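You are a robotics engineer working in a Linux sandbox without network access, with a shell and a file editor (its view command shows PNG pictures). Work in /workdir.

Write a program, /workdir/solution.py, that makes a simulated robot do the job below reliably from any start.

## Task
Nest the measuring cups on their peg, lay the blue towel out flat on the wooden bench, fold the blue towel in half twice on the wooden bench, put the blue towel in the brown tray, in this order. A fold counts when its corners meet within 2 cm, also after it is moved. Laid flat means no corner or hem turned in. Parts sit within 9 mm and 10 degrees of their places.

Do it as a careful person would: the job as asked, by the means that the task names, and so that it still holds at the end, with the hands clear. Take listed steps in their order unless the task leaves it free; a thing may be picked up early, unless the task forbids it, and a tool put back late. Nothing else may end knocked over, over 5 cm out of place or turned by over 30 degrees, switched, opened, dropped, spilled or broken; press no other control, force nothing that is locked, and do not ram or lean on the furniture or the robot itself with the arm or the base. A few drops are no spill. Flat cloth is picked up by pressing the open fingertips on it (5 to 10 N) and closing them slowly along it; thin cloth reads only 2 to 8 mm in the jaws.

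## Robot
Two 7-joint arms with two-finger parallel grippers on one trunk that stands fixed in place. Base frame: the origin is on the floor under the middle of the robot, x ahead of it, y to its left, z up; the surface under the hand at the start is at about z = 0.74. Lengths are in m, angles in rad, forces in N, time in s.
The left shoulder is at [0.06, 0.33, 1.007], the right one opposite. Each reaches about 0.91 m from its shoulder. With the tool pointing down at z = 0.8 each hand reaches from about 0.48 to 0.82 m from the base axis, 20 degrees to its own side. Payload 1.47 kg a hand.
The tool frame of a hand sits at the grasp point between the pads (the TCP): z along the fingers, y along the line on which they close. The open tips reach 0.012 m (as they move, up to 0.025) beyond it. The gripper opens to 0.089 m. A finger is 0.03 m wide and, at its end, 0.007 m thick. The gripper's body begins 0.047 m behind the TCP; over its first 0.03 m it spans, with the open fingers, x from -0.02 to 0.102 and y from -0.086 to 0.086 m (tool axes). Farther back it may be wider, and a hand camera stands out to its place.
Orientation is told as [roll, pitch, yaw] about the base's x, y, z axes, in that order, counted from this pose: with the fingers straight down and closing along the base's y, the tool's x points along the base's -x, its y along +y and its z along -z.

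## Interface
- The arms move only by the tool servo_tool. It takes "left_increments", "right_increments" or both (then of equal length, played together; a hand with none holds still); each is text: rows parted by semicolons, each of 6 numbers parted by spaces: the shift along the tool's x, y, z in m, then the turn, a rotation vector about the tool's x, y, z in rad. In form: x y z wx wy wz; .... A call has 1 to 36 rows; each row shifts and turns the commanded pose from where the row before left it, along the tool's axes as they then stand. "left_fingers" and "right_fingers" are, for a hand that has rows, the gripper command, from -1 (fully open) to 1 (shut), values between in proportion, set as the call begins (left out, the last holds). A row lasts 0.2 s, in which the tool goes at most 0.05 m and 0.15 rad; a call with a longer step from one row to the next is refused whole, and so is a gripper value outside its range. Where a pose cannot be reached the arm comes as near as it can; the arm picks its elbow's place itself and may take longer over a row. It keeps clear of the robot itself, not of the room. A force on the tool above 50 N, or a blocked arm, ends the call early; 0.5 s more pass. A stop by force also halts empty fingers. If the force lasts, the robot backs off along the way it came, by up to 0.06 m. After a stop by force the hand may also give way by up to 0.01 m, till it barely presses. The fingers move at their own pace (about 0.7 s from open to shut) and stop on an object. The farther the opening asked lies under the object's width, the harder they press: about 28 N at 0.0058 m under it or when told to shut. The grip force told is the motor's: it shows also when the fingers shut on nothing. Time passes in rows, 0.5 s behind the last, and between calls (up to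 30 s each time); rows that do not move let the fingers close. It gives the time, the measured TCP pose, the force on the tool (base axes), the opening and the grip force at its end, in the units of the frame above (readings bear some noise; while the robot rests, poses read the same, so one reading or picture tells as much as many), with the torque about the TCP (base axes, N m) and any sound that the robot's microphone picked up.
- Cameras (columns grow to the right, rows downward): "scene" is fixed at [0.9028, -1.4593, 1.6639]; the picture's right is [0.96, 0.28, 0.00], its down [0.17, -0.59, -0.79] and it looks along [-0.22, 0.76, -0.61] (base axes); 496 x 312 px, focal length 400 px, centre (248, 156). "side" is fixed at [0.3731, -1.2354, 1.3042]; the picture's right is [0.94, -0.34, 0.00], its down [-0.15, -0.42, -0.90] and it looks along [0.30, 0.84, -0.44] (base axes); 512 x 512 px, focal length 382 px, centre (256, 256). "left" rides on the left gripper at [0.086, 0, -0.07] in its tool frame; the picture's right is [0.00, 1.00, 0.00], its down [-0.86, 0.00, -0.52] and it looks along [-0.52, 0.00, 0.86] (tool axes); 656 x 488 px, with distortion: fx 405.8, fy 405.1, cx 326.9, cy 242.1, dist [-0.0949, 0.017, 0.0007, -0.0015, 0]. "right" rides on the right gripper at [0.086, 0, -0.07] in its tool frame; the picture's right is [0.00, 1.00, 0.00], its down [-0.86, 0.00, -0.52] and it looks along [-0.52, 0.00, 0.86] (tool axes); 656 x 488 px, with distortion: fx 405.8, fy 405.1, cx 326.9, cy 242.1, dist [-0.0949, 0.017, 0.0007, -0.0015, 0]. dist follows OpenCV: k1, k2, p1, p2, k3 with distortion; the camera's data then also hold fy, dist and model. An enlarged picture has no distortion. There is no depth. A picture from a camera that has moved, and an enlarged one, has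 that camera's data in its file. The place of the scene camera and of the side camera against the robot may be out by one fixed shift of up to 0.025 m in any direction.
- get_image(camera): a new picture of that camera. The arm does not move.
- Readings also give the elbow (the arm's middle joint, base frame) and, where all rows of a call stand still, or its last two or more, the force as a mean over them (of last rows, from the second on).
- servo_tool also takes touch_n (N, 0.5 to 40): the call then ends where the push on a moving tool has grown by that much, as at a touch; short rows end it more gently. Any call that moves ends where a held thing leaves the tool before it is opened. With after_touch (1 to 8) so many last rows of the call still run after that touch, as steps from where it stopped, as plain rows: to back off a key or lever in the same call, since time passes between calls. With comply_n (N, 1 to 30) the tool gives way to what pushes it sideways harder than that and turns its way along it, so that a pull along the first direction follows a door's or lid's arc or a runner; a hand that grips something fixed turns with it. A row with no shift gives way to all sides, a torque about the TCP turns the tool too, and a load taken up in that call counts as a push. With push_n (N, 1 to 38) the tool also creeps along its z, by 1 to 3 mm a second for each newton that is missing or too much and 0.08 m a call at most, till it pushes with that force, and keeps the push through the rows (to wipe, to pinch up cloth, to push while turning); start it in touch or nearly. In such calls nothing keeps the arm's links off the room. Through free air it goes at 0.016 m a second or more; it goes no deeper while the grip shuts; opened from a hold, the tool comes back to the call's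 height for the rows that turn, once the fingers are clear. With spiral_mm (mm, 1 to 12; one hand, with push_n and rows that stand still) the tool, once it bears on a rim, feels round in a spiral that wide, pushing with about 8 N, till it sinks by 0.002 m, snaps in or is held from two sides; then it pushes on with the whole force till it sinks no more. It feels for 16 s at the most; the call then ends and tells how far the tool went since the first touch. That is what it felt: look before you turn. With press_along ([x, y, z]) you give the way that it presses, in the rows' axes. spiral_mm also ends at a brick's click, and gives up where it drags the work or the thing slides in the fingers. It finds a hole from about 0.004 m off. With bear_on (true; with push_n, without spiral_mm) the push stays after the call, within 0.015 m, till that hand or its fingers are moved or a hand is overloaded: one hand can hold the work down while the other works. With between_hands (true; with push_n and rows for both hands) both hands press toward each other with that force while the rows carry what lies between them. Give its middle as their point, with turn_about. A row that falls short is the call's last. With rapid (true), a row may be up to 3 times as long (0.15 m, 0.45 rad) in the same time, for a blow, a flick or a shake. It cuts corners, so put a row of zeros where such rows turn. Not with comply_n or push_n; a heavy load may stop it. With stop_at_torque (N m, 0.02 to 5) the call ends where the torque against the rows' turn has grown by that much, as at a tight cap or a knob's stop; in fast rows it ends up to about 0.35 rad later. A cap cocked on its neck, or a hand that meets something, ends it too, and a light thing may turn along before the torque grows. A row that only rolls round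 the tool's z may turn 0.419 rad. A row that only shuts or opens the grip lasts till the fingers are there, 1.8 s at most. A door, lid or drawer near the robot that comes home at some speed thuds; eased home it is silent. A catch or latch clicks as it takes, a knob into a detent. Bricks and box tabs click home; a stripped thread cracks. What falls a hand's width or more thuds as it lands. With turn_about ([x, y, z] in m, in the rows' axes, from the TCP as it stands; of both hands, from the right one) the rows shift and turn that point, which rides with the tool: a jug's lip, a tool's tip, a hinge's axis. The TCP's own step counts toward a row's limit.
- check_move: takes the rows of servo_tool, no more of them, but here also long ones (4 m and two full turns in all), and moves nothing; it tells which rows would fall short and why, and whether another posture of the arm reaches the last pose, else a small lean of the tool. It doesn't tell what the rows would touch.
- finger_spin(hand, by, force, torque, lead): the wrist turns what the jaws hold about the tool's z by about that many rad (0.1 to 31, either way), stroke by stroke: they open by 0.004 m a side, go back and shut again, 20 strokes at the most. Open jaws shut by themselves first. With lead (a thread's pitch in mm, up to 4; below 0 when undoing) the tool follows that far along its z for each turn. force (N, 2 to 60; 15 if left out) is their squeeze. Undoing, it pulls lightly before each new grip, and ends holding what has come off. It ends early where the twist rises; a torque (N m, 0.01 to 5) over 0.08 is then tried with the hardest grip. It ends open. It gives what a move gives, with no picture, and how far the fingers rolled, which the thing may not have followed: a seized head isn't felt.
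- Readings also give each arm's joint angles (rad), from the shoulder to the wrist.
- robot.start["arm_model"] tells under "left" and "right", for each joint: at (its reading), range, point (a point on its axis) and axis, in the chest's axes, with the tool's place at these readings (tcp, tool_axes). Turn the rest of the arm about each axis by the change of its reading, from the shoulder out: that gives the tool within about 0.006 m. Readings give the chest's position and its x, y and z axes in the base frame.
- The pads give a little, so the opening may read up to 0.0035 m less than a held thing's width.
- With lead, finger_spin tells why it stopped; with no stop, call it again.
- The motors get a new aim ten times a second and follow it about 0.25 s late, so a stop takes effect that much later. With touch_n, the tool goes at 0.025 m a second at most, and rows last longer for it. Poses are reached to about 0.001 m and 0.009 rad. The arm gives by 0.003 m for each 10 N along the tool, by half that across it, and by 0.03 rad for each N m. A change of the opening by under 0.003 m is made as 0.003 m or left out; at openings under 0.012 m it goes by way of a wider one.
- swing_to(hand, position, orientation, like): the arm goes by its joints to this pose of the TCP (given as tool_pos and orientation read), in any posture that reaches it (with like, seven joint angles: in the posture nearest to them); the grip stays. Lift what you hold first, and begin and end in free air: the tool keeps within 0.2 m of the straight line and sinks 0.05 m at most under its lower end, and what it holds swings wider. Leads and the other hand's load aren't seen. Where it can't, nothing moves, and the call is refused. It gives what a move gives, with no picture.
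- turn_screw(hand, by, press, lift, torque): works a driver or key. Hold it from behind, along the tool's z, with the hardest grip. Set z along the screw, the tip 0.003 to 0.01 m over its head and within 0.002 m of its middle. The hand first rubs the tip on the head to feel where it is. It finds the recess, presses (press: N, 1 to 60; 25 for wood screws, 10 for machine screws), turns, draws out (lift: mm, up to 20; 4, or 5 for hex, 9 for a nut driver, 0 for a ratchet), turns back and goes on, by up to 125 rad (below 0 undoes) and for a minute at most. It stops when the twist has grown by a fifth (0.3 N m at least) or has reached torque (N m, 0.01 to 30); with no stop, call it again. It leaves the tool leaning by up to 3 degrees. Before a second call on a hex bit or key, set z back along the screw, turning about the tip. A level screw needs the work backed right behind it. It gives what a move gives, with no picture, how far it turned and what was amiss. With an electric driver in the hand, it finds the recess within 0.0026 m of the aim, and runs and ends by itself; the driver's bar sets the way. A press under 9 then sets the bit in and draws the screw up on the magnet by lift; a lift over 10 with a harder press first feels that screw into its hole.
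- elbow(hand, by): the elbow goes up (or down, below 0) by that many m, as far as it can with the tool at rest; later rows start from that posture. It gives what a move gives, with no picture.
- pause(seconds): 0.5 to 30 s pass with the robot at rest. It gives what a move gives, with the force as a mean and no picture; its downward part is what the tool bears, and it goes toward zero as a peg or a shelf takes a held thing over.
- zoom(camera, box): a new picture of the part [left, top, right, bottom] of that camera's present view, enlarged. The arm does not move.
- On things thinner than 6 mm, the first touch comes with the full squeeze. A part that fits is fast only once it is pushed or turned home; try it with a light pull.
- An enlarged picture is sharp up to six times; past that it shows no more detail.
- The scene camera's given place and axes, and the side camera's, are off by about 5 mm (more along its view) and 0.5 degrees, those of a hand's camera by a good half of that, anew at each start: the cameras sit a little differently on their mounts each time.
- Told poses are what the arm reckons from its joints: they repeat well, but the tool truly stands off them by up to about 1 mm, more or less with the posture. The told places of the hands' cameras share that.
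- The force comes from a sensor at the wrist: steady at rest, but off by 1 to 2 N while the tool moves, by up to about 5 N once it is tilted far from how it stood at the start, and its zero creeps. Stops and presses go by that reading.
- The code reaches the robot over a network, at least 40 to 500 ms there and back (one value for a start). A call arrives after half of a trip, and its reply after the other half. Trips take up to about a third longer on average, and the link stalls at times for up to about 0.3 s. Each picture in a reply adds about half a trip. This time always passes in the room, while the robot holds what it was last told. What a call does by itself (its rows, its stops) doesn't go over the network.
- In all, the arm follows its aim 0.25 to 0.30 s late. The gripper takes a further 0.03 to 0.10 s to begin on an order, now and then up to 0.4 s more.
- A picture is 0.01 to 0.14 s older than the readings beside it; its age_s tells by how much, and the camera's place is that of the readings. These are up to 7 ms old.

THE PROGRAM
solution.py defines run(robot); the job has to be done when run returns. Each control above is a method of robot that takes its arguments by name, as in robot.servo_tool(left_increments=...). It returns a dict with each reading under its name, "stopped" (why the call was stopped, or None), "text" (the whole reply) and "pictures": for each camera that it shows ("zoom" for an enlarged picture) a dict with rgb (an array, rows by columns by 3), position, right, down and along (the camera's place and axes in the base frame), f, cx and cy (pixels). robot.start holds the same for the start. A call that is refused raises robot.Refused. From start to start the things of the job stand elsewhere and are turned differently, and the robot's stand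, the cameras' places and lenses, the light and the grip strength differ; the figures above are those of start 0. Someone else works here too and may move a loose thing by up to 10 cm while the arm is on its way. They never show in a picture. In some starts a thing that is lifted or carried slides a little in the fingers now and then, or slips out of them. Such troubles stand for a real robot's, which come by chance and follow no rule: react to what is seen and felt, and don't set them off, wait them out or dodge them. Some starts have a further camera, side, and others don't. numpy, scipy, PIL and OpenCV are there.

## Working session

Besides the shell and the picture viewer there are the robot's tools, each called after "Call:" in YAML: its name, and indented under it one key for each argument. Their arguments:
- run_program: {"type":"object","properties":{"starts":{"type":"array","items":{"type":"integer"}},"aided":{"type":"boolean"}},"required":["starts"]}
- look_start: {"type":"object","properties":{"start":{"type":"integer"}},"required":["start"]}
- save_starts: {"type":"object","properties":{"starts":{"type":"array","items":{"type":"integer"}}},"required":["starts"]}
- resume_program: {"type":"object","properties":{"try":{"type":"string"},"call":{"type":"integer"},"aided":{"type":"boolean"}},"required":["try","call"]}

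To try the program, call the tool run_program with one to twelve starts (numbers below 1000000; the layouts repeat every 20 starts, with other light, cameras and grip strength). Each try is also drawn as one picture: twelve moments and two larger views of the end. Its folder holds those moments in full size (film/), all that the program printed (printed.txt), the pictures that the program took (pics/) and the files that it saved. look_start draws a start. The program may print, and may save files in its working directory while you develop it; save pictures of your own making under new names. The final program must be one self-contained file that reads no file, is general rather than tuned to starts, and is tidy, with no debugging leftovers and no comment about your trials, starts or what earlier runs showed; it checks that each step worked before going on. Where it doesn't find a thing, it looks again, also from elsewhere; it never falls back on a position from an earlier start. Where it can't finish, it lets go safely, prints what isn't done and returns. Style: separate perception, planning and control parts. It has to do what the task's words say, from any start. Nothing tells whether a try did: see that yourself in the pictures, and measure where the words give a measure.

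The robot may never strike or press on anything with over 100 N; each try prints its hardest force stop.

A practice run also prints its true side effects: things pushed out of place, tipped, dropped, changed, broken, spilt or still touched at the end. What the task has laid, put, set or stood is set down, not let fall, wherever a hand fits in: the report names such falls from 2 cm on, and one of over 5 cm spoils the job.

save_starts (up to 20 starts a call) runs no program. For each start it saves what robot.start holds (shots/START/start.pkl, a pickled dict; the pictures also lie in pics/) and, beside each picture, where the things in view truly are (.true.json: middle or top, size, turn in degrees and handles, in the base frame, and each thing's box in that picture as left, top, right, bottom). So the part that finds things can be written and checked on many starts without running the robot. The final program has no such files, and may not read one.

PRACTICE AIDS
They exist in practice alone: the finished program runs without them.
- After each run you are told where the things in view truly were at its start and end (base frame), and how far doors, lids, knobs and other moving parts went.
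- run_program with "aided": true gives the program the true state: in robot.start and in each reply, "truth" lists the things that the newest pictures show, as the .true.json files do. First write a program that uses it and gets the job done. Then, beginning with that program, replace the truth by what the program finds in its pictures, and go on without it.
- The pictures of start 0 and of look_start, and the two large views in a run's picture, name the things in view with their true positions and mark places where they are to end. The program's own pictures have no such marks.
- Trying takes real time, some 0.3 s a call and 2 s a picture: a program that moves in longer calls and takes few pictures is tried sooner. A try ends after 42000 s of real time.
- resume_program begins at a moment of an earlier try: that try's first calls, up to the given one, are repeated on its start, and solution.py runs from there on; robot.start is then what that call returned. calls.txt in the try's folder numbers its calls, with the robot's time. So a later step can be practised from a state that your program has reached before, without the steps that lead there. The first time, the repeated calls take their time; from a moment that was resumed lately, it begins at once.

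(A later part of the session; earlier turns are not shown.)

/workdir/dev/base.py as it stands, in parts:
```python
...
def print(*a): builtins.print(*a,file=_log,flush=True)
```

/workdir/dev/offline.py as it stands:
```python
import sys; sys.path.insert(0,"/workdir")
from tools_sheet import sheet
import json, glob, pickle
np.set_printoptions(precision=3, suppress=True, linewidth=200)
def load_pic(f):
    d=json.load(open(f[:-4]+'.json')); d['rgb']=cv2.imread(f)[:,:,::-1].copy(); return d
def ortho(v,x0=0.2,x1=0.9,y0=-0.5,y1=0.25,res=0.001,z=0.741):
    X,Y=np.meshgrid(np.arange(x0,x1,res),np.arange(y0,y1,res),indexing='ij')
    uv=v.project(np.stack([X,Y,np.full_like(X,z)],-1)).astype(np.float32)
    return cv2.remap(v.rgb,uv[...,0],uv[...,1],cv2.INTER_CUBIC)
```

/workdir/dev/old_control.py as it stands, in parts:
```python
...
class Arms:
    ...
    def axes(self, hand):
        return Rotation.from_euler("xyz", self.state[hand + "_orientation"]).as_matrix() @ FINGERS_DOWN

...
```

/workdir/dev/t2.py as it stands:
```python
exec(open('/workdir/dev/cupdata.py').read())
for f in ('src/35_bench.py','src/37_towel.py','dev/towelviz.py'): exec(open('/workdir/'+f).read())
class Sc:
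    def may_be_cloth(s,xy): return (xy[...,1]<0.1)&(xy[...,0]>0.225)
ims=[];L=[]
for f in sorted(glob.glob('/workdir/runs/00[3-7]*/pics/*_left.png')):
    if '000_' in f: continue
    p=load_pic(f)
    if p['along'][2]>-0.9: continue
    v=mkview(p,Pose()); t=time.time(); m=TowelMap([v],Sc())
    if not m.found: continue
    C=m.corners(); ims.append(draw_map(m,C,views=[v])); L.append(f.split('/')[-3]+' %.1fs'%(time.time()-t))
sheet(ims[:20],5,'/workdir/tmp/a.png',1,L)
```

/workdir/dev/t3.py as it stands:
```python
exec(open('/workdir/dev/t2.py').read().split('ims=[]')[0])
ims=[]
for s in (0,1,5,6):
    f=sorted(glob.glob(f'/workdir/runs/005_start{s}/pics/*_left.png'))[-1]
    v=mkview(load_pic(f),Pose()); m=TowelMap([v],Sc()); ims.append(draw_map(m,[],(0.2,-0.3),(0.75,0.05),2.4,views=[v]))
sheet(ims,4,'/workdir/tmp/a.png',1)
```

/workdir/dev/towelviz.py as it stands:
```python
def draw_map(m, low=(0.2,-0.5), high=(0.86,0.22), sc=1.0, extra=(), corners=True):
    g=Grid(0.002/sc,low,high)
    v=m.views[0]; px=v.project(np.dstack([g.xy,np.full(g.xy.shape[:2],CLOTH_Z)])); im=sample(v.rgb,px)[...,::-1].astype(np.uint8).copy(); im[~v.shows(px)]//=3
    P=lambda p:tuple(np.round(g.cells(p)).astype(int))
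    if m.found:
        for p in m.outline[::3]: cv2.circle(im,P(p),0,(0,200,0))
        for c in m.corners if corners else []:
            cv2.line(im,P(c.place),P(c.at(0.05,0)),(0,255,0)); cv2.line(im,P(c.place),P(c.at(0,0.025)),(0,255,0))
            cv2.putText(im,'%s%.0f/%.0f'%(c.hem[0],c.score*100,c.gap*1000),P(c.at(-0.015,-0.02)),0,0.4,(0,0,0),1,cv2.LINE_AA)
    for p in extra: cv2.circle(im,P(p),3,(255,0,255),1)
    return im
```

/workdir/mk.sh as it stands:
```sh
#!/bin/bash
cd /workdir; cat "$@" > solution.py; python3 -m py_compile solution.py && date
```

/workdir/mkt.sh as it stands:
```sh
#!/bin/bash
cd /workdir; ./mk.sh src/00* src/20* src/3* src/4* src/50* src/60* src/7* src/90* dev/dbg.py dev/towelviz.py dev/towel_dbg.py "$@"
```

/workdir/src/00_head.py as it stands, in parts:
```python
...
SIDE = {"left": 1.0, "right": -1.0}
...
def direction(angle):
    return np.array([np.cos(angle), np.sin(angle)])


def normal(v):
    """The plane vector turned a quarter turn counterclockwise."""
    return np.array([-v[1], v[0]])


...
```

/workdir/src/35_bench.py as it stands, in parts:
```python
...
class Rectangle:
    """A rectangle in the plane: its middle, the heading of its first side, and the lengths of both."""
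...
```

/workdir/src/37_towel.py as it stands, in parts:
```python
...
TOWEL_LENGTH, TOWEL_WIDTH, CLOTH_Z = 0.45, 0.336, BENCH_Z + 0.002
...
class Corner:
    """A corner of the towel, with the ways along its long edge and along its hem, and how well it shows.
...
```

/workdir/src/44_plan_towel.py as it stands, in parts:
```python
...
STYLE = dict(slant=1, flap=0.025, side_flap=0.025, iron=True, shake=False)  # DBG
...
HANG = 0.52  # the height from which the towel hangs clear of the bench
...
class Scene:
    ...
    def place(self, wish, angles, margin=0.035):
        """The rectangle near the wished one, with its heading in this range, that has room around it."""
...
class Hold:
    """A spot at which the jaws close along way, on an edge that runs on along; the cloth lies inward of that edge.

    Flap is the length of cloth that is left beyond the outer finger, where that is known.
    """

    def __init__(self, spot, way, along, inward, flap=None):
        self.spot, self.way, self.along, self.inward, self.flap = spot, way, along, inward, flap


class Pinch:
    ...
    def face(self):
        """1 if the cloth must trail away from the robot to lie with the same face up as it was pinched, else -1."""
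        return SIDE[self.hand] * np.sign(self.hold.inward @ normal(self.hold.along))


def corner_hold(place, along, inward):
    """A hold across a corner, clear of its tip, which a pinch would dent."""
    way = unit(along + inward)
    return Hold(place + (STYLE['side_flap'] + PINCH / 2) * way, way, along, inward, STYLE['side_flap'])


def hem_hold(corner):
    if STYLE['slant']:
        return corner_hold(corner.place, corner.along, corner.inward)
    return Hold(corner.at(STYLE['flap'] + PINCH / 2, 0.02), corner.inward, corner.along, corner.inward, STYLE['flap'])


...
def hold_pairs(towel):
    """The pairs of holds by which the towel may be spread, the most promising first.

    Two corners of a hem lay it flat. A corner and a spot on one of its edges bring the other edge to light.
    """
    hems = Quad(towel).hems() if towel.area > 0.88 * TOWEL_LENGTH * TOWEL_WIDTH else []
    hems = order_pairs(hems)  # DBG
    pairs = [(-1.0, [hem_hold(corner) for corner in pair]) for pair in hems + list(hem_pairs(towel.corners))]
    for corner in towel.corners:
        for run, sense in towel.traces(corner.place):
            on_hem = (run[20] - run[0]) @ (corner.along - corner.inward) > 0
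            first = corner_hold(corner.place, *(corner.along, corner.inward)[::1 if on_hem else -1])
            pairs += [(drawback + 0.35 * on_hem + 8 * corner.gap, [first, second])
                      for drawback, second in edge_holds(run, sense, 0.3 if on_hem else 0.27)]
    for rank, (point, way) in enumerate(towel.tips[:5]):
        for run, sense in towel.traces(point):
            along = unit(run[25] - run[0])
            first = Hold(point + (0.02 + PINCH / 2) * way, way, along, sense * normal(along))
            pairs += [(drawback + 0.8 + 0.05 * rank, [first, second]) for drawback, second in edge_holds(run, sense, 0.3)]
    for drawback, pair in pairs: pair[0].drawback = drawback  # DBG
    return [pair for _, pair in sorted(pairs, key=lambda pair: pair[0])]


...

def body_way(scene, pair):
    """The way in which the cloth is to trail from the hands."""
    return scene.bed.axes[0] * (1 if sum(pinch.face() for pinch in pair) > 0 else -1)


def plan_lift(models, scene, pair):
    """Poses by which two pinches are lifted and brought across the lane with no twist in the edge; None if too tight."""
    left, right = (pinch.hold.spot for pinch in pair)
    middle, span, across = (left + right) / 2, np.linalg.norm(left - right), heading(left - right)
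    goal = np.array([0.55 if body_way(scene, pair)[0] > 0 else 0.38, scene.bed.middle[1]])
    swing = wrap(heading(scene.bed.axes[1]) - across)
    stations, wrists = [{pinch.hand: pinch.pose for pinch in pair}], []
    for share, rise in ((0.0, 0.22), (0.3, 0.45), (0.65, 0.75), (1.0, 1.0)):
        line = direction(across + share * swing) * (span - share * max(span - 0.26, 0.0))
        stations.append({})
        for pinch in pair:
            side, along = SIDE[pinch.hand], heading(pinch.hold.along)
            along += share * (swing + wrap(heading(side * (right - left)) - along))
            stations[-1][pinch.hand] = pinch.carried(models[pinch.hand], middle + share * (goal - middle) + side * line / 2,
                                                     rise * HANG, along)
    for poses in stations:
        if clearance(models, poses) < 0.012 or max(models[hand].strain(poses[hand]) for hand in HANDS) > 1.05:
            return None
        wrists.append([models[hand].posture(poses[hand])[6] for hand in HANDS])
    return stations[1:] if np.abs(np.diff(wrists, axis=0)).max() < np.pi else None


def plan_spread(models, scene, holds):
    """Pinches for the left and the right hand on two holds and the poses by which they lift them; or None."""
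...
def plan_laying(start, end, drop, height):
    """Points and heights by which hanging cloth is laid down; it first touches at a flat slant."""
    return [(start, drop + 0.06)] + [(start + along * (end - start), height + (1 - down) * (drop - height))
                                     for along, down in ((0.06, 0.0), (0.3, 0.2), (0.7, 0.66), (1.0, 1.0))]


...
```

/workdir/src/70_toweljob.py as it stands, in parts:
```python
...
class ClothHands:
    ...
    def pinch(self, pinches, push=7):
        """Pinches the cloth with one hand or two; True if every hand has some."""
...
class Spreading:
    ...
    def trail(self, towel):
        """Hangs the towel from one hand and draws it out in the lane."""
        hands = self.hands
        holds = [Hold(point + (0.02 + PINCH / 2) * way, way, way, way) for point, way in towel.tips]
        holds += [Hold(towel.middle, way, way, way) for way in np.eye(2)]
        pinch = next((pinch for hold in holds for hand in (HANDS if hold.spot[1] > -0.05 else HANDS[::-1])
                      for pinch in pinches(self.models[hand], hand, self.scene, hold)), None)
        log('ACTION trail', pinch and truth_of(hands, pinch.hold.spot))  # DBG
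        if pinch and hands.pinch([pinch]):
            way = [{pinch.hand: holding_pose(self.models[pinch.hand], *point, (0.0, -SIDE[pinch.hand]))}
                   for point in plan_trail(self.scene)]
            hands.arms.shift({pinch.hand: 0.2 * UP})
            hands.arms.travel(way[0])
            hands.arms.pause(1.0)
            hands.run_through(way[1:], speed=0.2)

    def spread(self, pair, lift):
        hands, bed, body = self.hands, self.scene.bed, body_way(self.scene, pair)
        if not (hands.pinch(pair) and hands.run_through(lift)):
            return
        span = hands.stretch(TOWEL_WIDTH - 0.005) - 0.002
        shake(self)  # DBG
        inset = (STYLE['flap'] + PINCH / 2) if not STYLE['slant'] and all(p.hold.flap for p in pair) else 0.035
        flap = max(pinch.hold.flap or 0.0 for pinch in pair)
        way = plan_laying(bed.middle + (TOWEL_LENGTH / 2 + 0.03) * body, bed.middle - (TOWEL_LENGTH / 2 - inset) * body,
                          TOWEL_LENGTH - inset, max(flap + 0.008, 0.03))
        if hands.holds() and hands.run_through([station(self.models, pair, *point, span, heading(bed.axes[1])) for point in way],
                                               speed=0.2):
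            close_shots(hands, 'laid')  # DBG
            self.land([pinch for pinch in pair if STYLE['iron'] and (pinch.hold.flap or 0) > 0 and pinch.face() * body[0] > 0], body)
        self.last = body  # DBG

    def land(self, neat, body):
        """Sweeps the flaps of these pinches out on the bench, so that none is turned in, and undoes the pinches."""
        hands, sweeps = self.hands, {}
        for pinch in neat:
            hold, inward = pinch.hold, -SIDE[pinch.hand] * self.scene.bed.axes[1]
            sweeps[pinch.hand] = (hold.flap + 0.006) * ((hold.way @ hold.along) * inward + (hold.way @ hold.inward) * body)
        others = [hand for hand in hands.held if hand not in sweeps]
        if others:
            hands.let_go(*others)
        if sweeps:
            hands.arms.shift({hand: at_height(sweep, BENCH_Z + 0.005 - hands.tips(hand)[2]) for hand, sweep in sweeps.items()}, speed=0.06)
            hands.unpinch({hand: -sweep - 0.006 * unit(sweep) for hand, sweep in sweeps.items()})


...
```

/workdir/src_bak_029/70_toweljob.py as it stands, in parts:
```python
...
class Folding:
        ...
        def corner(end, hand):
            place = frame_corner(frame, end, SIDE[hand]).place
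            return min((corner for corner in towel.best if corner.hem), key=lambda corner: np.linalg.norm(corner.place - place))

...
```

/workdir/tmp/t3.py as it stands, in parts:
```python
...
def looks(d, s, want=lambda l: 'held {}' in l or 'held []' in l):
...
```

View /workdir/tmp/a.png

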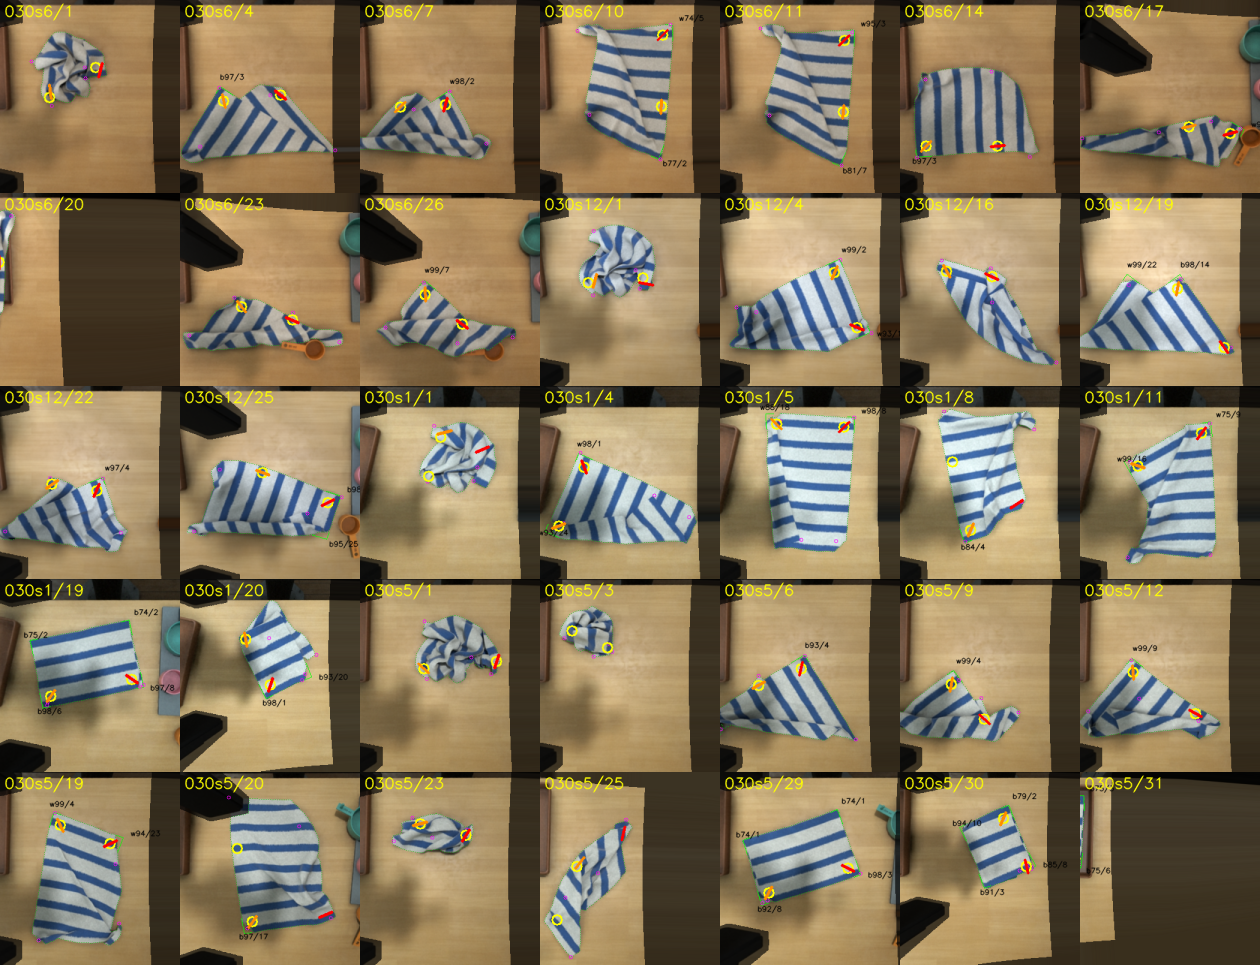

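```bash
cd /workdir; cat > tmp/t4.py <<'E'
__name__='x'
exec(open('/workdir/tmp/t3.py').read())
m,K,n,scene,models=next(looks('/workdir/runs/030_start6',6))
print(scene.lane)
for x0 in (0.28,0.32,0.36,0.39,0.42):
  for s in (1,-1):
    row=''
    for y in np.arange(-0.26,0.11,0.03):
        C=[Corner(np.array([x0,y]),np.array([0,s*1.]),np.array([1.,0])),Corner(np.array([x0+.336,y]),np.array([0,s*1.]),np.array([-1.,0]))]
        p=plan_spread(models,scene,[hem_hold(c) for c in C])
        row+=' %.2f:%s'%(y,'-' if not p else 'N' if p[0][0].hold.spot[0]<p[0][1].hold.spot[0] else 'F')
    print(x0,s,row)
E
python3 tmp/t4.py
```

```text
-0.05565465236083064
0.28 1  -0.26:- -0.23:- -0.20:- -0.17:N -0.14:N -0.11:N -0.08:N -0.05:N -0.02:N 0.01:N 0.04:N 0.07:N 0.10:N
0.28 -1  -0.26:- -0.23:F -0.20:F -0.17:F -0.14:F -0.11:N -0.08:N -0.05:N -0.02:N 0.01:N 0.04:N 0.07:N 0.10:N
0.32 1  -0.26:- -0.23:- -0.20:- -0.17:- -0.14:N -0.11:N -0.08:N -0.05:N -0.02:N 0.01:N 0.04:N 0.07:N 0.10:N
0.32 -1  -0.26:- -0.23:F -0.20:F -0.17:F -0.14:F -0.11:F -0.08:N -0.05:N -0.02:N 0.01:N 0.04:N 0.07:N 0.10:N
0.36 1  -0.26:- -0.23:- -0.20:- -0.17:- -0.14:- -0.11:- -0.08:N -0.05:N -0.02:N 0.01:N 0.04:N 0.07:N 0.10:N
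0.36 -1  -0.26:- -0.23:- -0.20:F -0.17:F -0.14:F -0.11:F -0.08:F -0.05:F -0.02:N 0.01:N 0.04:N 0.07:N 0.10:N
0.39 1  -0.26:- -0.23:- -0.20:- -0.17:- -0.14:- -0.11:- -0.08:- -0.05:N -0.02:N 0.01:N 0.04:N 0.07:N 0.10:N
0.39 -1  -0.26:- -0.23:- -0.20:- -0.17:- -0.14:F -0.11:F -0.08:F -0.05:F -0.02:F 0.01:N 0.04:N 0.07:F 0.10:-
0.42 1  -0.26:- -0.23:- -0.20:- -0.17:- -0.14:- -0.11:- -0.08:- -0.05:N -0.02:N 0.01:N 0.04:N 0.07:N 0.10:N
0.42 -1  -0.26:- -0.23:- -0.20:- -0.17:- -0.14:- -0.11:F -0.08:F -0.05:F -0.02:F 0.01:F 0.04:F 0.07:- 0.10:-
```

```bash
cd /workdir; cat > tmp/t4.py <<'E'
__name__='x'
exec(open('/workdir/tmp/t3.py').read())
m,K,n,scene,models=next(looks('/workdir/runs/030_start6',6))
scene.room=lambda p:1
for ang in (-0.2,-0.3,-0.45):
 for xm in (0.47,0.52):
    row=''; u=direction(ang)
    for y in np.arange(-0.26,-0.1,0.03):
        c=np.array([xm,y]); C=[Corner(c-0.168*u,normal(u),u),Corner(c+0.168*u,normal(u),-u)]
        p=plan_spread(models,scene,[hem_hold(c) for c in C])
        row+=' %.2f:%s'%(y,'-' if not p else 'N' if p[0][0].hold.spot[0]<p[0][1].hold.spot[0] else 'F')
    print(ang,xm,row)
E
python3 tmp/t4.py; cat tmp/t2.py | head -20; python3 tmp/t2.py 2>&1 | tail -22
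```

```text
-0.2 0.47  -0.26:N -0.23:N -0.20:N -0.17:N -0.14:N -0.11:N
-0.2 0.52  -0.26:- -0.23:N -0.20:N -0.17:N -0.14:N -0.11:N
-0.3 0.47  -0.26:N -0.23:N -0.20:N -0.17:N -0.14:N -0.11:N
-0.3 0.52  -0.26:N -0.23:N -0.20:N -0.17:N -0.14:N -0.11:N
-0.45 0.47  -0.26:N -0.23:N -0.20:N -0.17:N -0.14:N -0.11:N
-0.45 0.52  -0.26:N -0.23:N -0.20:N -0.17:N -0.14:N -0.11:N
__name__='x'
exec(open('/workdir/dev/test_rect.py').read())
import json
first=pickle.load(open('/workdir/shots/1/start.pkl','rb')); M={h:Kinematics(first,h) for h in HANDS}
for s in range(20):
    T={}
    for f in glob.glob('/workdir/shots/%d/pics/*.true.json'%s):
        j=json.load(open(f))
        for t in (j if isinstance(j,list) else j.get('things',[])): T[t['name']]=t
    b=T['wooden bench']; c=T['cup board']; t=T['linen tray']; k=T.get('teal measuring cup')
    yaw=np.radians(k['yaw']-90); cup=Cup('teal',Pose(at_height(np.array(k['centre'][:2])-direction(yaw)*(HANDLE_END-0.0519)/2,0.792),turn([0,0,yaw])))
    t0=time.time()
    sc=Scene(b['top'][0]-b['size'][1]/2-0.009,Rectangle(t['top'],np.radians(t['yaw']+90),TRAY_SIZE),Rectangle(c['centre'],np.radians(c['yaw']+90),BOARD_SIZE),[cup])
    half=sc.place(Rectangle((0.475, sc.lane), 0.3, (TOWEL_LENGTH / 2, TOWEL_WIDTH)), (0.0, 0.4))
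    tray=sc.tray
    wish = Rectangle(tray.at([0.0, tray.size[1] / 2 + 0.09 + TOWEL_WIDTH / 4]), tray.angle, (TOWEL_LENGTH / 2, TOWEL_WIDTH / 2))
    wish.middle[0] = np.clip(wish.middle[0], 0.45, 0.52)
    q = sc.place(wish, (0.1, 0.4), 0.06)
    f=lambda r:'%s %.2f room %.3f'%(r.middle,r.angle,r.gap(sc.obstacles).min())
    out=[]
Traceback (most recent call last):
  File "/workdir/tmp/t2.py", line 24, in <module>
    P={h:Pinch(h,half.middle+SIDE[h]*half.axes[0]*0.0925,-SIDE[h]*half.axes[0],sd,0.05).pose for h,sd in zip(HANDS,(-1,1))}
         ~~~~~^^^^^^^^^^^^^^^^^^^^^^^^^^^^^^^^^^^^^^^^^^^^^^^^^^^^^^^^^^^^^^^^^^^^^^^^^
  File "<string>", line 101, in __init__
AttributeError: 'numpy.ndarray' object has no attribute 'spot'
```

```bash
cd /workdir; python3 - <<'E'
p='src/44_plan_towel.py'; s=open(p).read()
s=s.replace('''    Flap is the length of cloth that is left beyond the outer finger, where that is known.
    """

    def __init__(self, spot, way, along, inward, flap=None):
        self.spot, self.way, self.along, self.inward, self.flap = spot, way, along, inward, flap
''','''    At a corner, flap is the length of cloth beyond the outer finger, and depth that of the corner's other edge.
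    """

    def __init__(self, spot, way, along, inward, flap=0.0, depth=TOWEL_WIDTH):
        self.spot, self.way, self.along, self.inward, self.flap, self.depth = spot, way, along, inward, flap, depth
''')
s=s.replace('''def corner_hold(place, along, inward):''','''def corner_hold(place, along, inward, depth):''')
s=s.replace("way, along, inward, STYLE['side_flap'])","way, along, inward, STYLE['side_flap'], depth)")
s=s.replace("return corner_hold(corner.place, corner.along, corner.inward)","return corner_hold(corner.place, corner.along, corner.inward, TOWEL_LENGTH)")
s=s.replace("corner.along, corner.inward, STYLE['flap'])","corner.along, corner.inward, STYLE['flap'], TOWEL_LENGTH)")
s=s.replace("first = corner_hold(corner.place, *(corner.along, corner.inward)[::1 if on_hem else -1])",
"first = (corner_hold(corner.place, corner.along, corner.inward, TOWEL_LENGTH) if on_hem else\n                     corner_hold(corner.place, corner.inward, corner.along, TOWEL_WIDTH))")
s=s.replace('''def body_way(scene, pair):
    """The way in which the cloth is to trail from the hands."""
    return scene.bed.axes[0] * (1 if sum(pinch.face() for pinch in pair) > 0 else -1)
''','''def trails_away(pair):
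    """1 if the cloth is to trail from the hands away from the robot, -1 if toward it."""
    return 1 if sum(pinch.face() * (1 + pinch.hold.flap) for pinch in pair) > 0 else -1


def plan_bed(scene, pair, span):
    """Where the cloth is laid; if one corner is held, so that both hands reach the edge which comes to light."""
    corners = [pinch.hand for pinch in pair if pinch.hold.flap]
    if len(corners) == 2:
        return scene.bed
    angle, depth = -0.22 * (corners == ["right"]), max(pinch.hold.depth for pinch in pair)
    return scene.place(Rectangle((0.335 + 0.45 * depth, scene.lane), angle, (depth, span + 0.1)), (angle, angle))
''')
s=s.replace("0.55 if body_way(scene, pair)[0] > 0 else 0.38","0.55 if trails_away(pair) > 0 else 0.38")
s=s.replace("return [(start, drop + 0.06)] + [","return [(start, HANG - 0.03)] + [")
open(p,'w').write(s)
p='src/70_toweljob.py'; s=open(p).read()
s=s.replace("hands, bed, body = self.hands, self.scene.bed, body_way(self.scene, pair)","hands = self.hands")
s=s.replace('''        flap = max(pinch.hold.flap or 0.0 for pinch in pair)
        way = plan_laying(bed.middle + (TOWEL_LENGTH / 2 + 0.03) * body, bed.middle - (TOWEL_LENGTH / 2 - inset) * body,
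                          TOWEL_LENGTH - inset, max(flap + 0.008, 0.03))''','''        bed, flap = plan_bed(self.scene, pair, span), max(pinch.hold.flap for pinch in pair)
        body, depth = trails_away(pair) * bed.axes[0], bed.size[0]
        way = plan_laying(bed.middle + (depth / 2 + 0.03) * body, bed.middle - (depth / 2 - inset) * body,
                          depth - inset, max(flap + 0.008, 0.03))''')
s=s.replace("(pinch.hold.flap or 0) > 0 and pinch.face() * body[0] > 0], body)","pinch.hold.flap and pinch.face() * body[0] > 0], body, bed.axes[1])")
s=s.replace("def land(self, neat, body):","def land(self, neat, body, across):").replace("-SIDE[pinch.hand] * self.scene.bed.axes[1]","-SIDE[pinch.hand] * across")
open(p,'w').write(s)
E
./mkt.sh dev/run_t4.py; ls runs/030_start1/pics | grep png | tr '\n' ' ' | cut -c1-1200; grep -n LOOK runs/030_start1/log.txt | cut -c1-60 | head -22
```

```text
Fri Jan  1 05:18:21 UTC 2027
000_left.png 000_right.png 000_scene.png 000_side.png 001_left.png 002_right.png 004_left.png 005_right.png 008_left.png 009_right.png 011_left.png 012_right.png 015_right.png 030_left.png 043_scene.png 050_right.png 055_right.png 066_left.png 067_right.png 072_scene.png 074_left.png 075_right.png 080_right.png 094_right.png 105_scene.png 111_right.png 118_left.png 119_right.png 123_scene.png 125_left.png 126_right.png 131_right.png 144_left.png 154_scene.png 159_left.png 166_left.png 167_right.png 171_scene.png 173_left.png 174_right.png 178_right.png 185_left.png 186_right.png 190_scene.png 192_left.png 193_right.png 197_right.png 207_right.png 219_right.png 229_scene.png 236_right.png 243_left.png 244_right.png 248_scene.png 250_left.png 251_right.png 255_right.png 262_left.png 263_right.png 267_scene.png 269_left.png 270_right.png 274_right.png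 282_right.png 291_scene.png 293_scene.png 299_right.png 301_right.png 312_scene.png 314_scene.png 322_right.png 334_right.png 
15:LOOK 1 call 13 t=21 held {} area 0.290 open 0.29 [] [[0.5
29:LOOK 2 call 24 t=46 held {'right': None} area 0.350 open 
48:LOOK 3 call 38 t=88 held {'left': None} area 0.563 open 0
54:LOOK 4 call 42 t=95 held {} area 0.638 open 0.62 [('0.98'
80:LOOK 5 call 62 t=139 held {} area 0.801 open 0.79 [('0.98
95:LOOK 6 call 73 t=166 held {'left': 'white'} area 0.367 op
115:LOOK 7 call 87 t=198 held {'left': 'white'} area 0.400 o
139:LOOK 8 call 105 t=231 held {} area 0.612 open 0.6 [('0.8
154:LOOK 9 call 116 t=258 held {'right': 'blue'} area 0.357 
174:LOOK 10 call 130 t=298 held {'right': 'blue'} area 0.524
198:LOOK 11 call 148 t=329 held {} area 0.675 open 0.66 [('0
223:LOOK 12 call 166 t=363 held {} area 0.998 open 0.98 [('0
237:LOOK 13 call 175 t=380 held {} area 1.002 open 0.99 [('0
252:LOOK 14 call 186 t=407 held {'left': 'white'} area 0.438
274:LOOK 15 call 202 t=443 held {'left': 'white'} area 0.513
298:LOOK 16 call 220 t=476 held {} area 0.977 open 0.96 [('0
324:LOOK 17 call 238 t=508 held {} area 0.988 open 0.97 [('0
335:LOOK 18 call 245 t=524 held {} area 1.009 open 0.99 [('0
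362:LOOK 19 call 264 t=566 held {} area 0.519 open 0.51  [[0
390:LOOK 20 call 284 t=611 held {} area 0.319 open 0.32  [[0
406:LOOK 21 call 295 t=630 held {} area 0.000 open 0.31  [[0
```

```bash
cd /workdir; P=030_start1/pics; timeout 550 python3 dev/fake.py 030_start1 $P/015_right.png 030_start12/pics/$(ls runs/030_start12/pics | grep right.png | sed -n 6p) $P/131_right.png $P/055_right.png $P/197_right.png $P/282_right.png $P/282_right.png $P/301_right.png 2>&1 | tail; grep -v '^#' tmp/fake_start1/log.txt | cut -c1-170 | head -50; grep -A22 'ACTION edge' tmp/fake_start1/log.txt | head -24 | sed -e 's/q\[[^]]*\]//g' -e 's/F\[[^]]*\]//g' | cut -c1-200
```

```text
OUT OF REACH right [ 0.783 -0.325  0.9  ] [-0.  0. -1.]
OUT OF REACH left [ 0.589 -0.097  0.79 ] [-0.105  0.283 -0.953]
OUT OF REACH left [ 0.589 -0.097  0.79 ] [-0.105  0.283 -0.953]
OUT OF REACH left [ 0.589 -0.097  0.9  ] [-0.105  0.283 -0.953]
SCENE edge 0.264 lane -0.058 [ 0.525 -0.058] 0.0
STYLE {'slant': 0, 'flap': 0.022, 'side_flap': 0.02, 'iron': True, 'shake': True, 'fold1': (0.046, 8)}
LOOK 1 call 13 t=14 held [] area 0.290 open None [] None
ACTION blind [1.17] best 0.85 ['', ''] faces [1, 1] took 3.2
  PINCH {'left': 0.0035, 'right': 0.0035}
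  SPAN 0.331 of 0.331 [0. 0. 0.] [0. 0. 0.]
  SHAKEN
LOOK 2 call 28 t=44 held [] area 0.298 open None [] None
ACTION blind [0.88] best 0.88 ['', ''] faces [-1, -1] took 0.0
  PINCH {'left': 0.0035, 'right': 0.0035}
  SPAN 0.331 of 0.331 [0. 0. 0.] [0. 0. 0.]
  SHAKEN
LOOK 3 call 43 t=70 held [] area 0.612 open None [('0.84', '')] None
ACTION edge [0.37] best -0.15 ['', ''] faces [-1, -1] took 2.1
  PINCH {'left': 0.0035, 'right': 0.0035}
  SPAN 0.331 of 0.331 [0. 0. 0.] [0. 0. 0.]
  SHAKEN
LOOK 4 call 66 t=105 held [] area 0.638 open None [('0.98', ''), ('0.93', '')] None
ACTION hem [-1.] best -1.00 ['', ''] faces [1, 1] took 0.1
  PINCH {'left': 0.0035, 'right': 0.0035}
  SPAN 0.331 of 0.331 [0. 0. 0.] [0. 0. 0.]
  SHAKEN
LOOK 5 call 87 t=140 held [] area 0.998 open None [('0.97', ''), ('0.95', ''), ('0.97', '')] None
  QUAD sides [0.454 0.335 0.454 0.334] gaps [24.  3. 11.  6.] len [450 454 454 454 454 452 454 454 456 456] wid [332 336 334 332 334 333 336 334 334 338]
RESULT flat False look 5 t 131.7
ACTION hem [-1.] best -1.00 ['', ''] faces [1, 1] took 0.1
  PINCH {'left': 0.0035, 'right': 0.0035}
  SPAN 0.331 of 0.331 [0. 0. 0.] [0. 0. 0.]
  SHAKEN
LOOK 6 call 108 t=172 held [] area 1.009 open None [('0.98', ''), ('0.94', ''), ('0.98', ''), ('0.96', '')] None
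  QUAD sides [0.458 0.335 0.458 0.333] gaps [10.  8. 10.  8.] len [456 458 458 456 458 458 458 458 458 460] wid [334 336 332 334 334 332 334 334 336 338]
RESULT flat True look 6 t 163.10000000000002
ACTION fold 0.046 8
  PINCH {'left': 0.0035, 'right': 0.0035}
LOOK 7 call 125 t=195 held [] area 1.009 open None  None
  QUAD sides [0.458 0.335 0.458 0.333] gaps [10.  8. 10.  8.] len [456 458 458 456 458 458 458 458 458 460] wid [334 336 332 334 334 332 334 334 336 338]
ACTION fold 0.046 8
  PINCH {'left': 0.0035, 'right': 0.0035}
LOOK 8 call 142 t=218 held [] area 0.521 open None  None
  QUAD sides [0.233 0.334 0.231 0.346] gaps [11.  4.  2.  7.] len [231 233 232 233 231 231 232 232 232 232] wid [345 345 343 342 339 337 337 337 335 338]
ACTION fold 0.044 10
  PINCH {'left': 0.0035, 'right': 0.0035}
LOOK 9 call 161 t=246 held [] area 0.290 open None  None
  QUAD sides [0.172 0.195 0.233 0.236] gaps [ 1. 30.  7. 49.] len [148 151 217 222 219 232 238 227 218 193] wid [208 240 250 249 240 227 209 188 215 197]
ACTION carry [ 0.435 -0.125] [-0.452 -0.892]
  PINCH 0.0035
LOOK 10 call 176 t=271 held [] area 0.298 open None  None
  QUAD sides [0.197 0.204 0.228 0.232] gaps [ 4. 46.  1. 43.] len [134 170 215 229 217 240 241 239 228 175] wid [201 240 251 253 246 226 197 181 186 181]
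ACTION carry [ 0.432 -0.233] [-0.322 -0.947]
  PINCH 0.0035
ACTION edge [0.37] best -0.15 ['', ''] faces [-1, -1] took 2.1
#44 t=72.7 w=0 servo[12] right_fi=-0.04 left_fin=-0.04 l [0.593 0.035 0.874] [ 0.    0.   -2.58]  op0.0460/0  | r [ 0.685 -0.119  0.874] [ 0.    0.   -1.99]  op0.0460/0   
#45 t=74.2 w=0 servo[5]  l [0.593 0.035 0.772] [ 0.    0.   -2.58]  op0.0460/0  | r [ 0.685 -0.119  0.772] [ 0.    0.   -1.99]  op0.0460/0   
#46 t=75.5 w=0 servo[4] push_n=7 left_fin=-0.04 right_fi=-0.04 l [0.593 0.035 0.772] [ 0.    0.   -2.58]  op0.0460/0  | r [ 0.685 -0.119  0.772] [ 0.    0.   -1.99]  op0.0460/0   
#47 t=76.8 w=0 servo[4] push_n=7 left_fin=1.0 right_fi=1.0 l [0.593 0.035 0.772] [ 0.    0.   -2.58]  op0.0035/0  | r [ 0.685 -0.119  0.772] [ 0.    0.   -1.99]  op0.0035/0   
#48 t=77.5 w=0 servo[1]  l [0.593 0.035 0.784] [ 0.    0.   -2.58]  op0.0035/0  | r [ 0.685 -0.119  0.784] [ 0.    0.   -1.99]  op0.0035/0   
  PINCH {'left': 0.0035, 'right': 0.0035}
#49 t=81.0 w=0 servo[15]  l [0.38  0.031 1.288] [ 0.    0.   -3.14]  op0.0035/0  | r [ 0.38  -0.148  1.287] [ 0.   -0.   -2.36]  op0.0035/0   
#50 t=84.7 w=0 servo[16] touch_n=3 l [0.38  0.107 1.288] [ 0.    0.   -3.14]  op0.0035/0  | r [ 0.38  -0.224  1.288] [ 0.   -0.   -2.36]  op0.0035/0   
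  SPAN 0.331 of 0.331 [0. 0. 0.] [0. 0. 0.]
#51 get_image scene
#52 t=87.0 w=0 servo[9] rapid=True l [0.38  0.107 1.288] [ 0.    0.   -3.14]  op0.0035/0  | r [ 0.38  -0.224  1.288] [ 0.   -0.   -2.36]  op0.0035/0   
  SHAKEN
#53 get_image scene
#54 t=91.5 w=0 servo[20]  l [0.827 0.025 0.794] [0.09 0.49 2.94]  op0.0035/0  | r [ 0.767 -0.3    0.797] [-0.   -0.   -2.58]  op0.0035/0   
#55 t=92.2 w=0 servo[1] left_fin=-0.13 l [0.827 0.025 0.794] [0.09 0.49 2.94]  op0.0500/0   
#56 t=93.3 w=0 servo[3]  l [0.827 0.025 0.9  ] [0.09 0.49 2.94]  op0.0500/0   
#57 t=94.6 w=0 servo[4]  r [ 0.753 -0.278  0.772] [-0.   -0.   -2.58]  op0.0035/0   
#58 t=95.3 w=0 servo[1]  r [ 0.753 -0.278  0.771] [-0.   -0.   -2.58]  op0.0035/0   
#59 t=96.2 w=0 servo[2] push_n=6 right_fi=1.0 r [ 0.753 -0.278  0.771] [-0.   -0.   -2.58]  op0.0035/0   
#60 t=97.3 w=0 servo[3] push_n=6 r [ 0.77  -0.306  0.771] [-0.   -0.   -2.58]  op0.0035/0   
#61 t=98.2 w=0 servo[2] push_n=6 right_fi=0.53 r [ 0.775 -0.313  0.771] [-0.   -0.   -2.58]  op0.0207/0   
#62 t=99.1 w=0 servo[2] push_n=6 right_fi=0.17 r [ 0.779 -0.32   0.769] [-0.   -0.   -2.58]  op0.0368/0   
```

```bash
cd /workdir && ls && wc -l src/* dev/* && cat mkt.sh
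```

```text
__pycache__
cupsum.sh
dev
fl.sh
maps.py
mk.sh
mkt.sh
pics
runs
shots
show.py
solution.py
src
src_bak_015
src_bak_029
src_bak_030
src_bak_cups
start0
tmp
tools_sheet.py
   131 src/00_head.py
   248 src/20_vision.py
   223 src/30_cups.py
   104 src/35_bench.py
   178 src/37_towel.py
   138 src/40_plan.py
   173 src/42_plan_cups.py
   258 src/44_plan_towel.py
   150 src/50_control.py
   243 src/60_cupjob.py
   252 src/70_toweljob.py
    14 src/90_run.py
    45 dev/base.py
    16 dev/callpic.py
    28 dev/colours.py
    20 dev/colours2.py
    23 dev/cupdata.py
    45 dev/dbg.py
    14 dev/exp1.py
    32 dev/exp2.py
    24 dev/exp3.py
    34 dev/exp4.py
    27 dev/exp5.py
    21 dev/exp6.py
    48 dev/exp_common.py
    34 dev/fake.py
    42 dev/fit_dims.py
    51 dev/fit_fingers.py
    12 dev/fsheet.py
    23 dev/kin.py
    10 dev/offline.py
   173 dev/old_control.py
    84 dev/proto_fold.py
     0 dev/queue.json
    12 dev/run_cups.py
    30 dev/run_e1.py
    38 dev/run_e2.py
     6 dev/run_e3.py
    32 dev/run_e4.py
    19 dev/run_e5.py
     8 dev/run_t1.py
    16 dev/run_t2.py
    38 dev/run_t3.py
    39 dev/run_t4.py
     3 dev/stack.py
     9 dev/t1.py
    13 dev/t2.py
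     6 dev/t3.py
     9 dev/t4.py
    15 dev/t5.py
    10 dev/t6.py
    21 dev/t7.py
    15 dev/t8.py
    13 dev/t9.py
    16 dev/test_cups.py
    15 dev/test_grasp.py
    23 dev/test_mount.py
     9 dev/test_mount2.py
    25 dev/test_rect.py
    68 dev/towel_dbg.py
    11 dev/towelviz.py
     6 dev/truth.py
     7 dev/wsheet.py
    19 dev/zoommap.py
  3469 total
#!/bin/bash
cd /workdir; ./mk.sh src/00* src/20* src/3* src/4* src/50* src/60* src/7* src/90* dev/dbg.py dev/towelviz.py dev/towel_dbg.py "$@"
```

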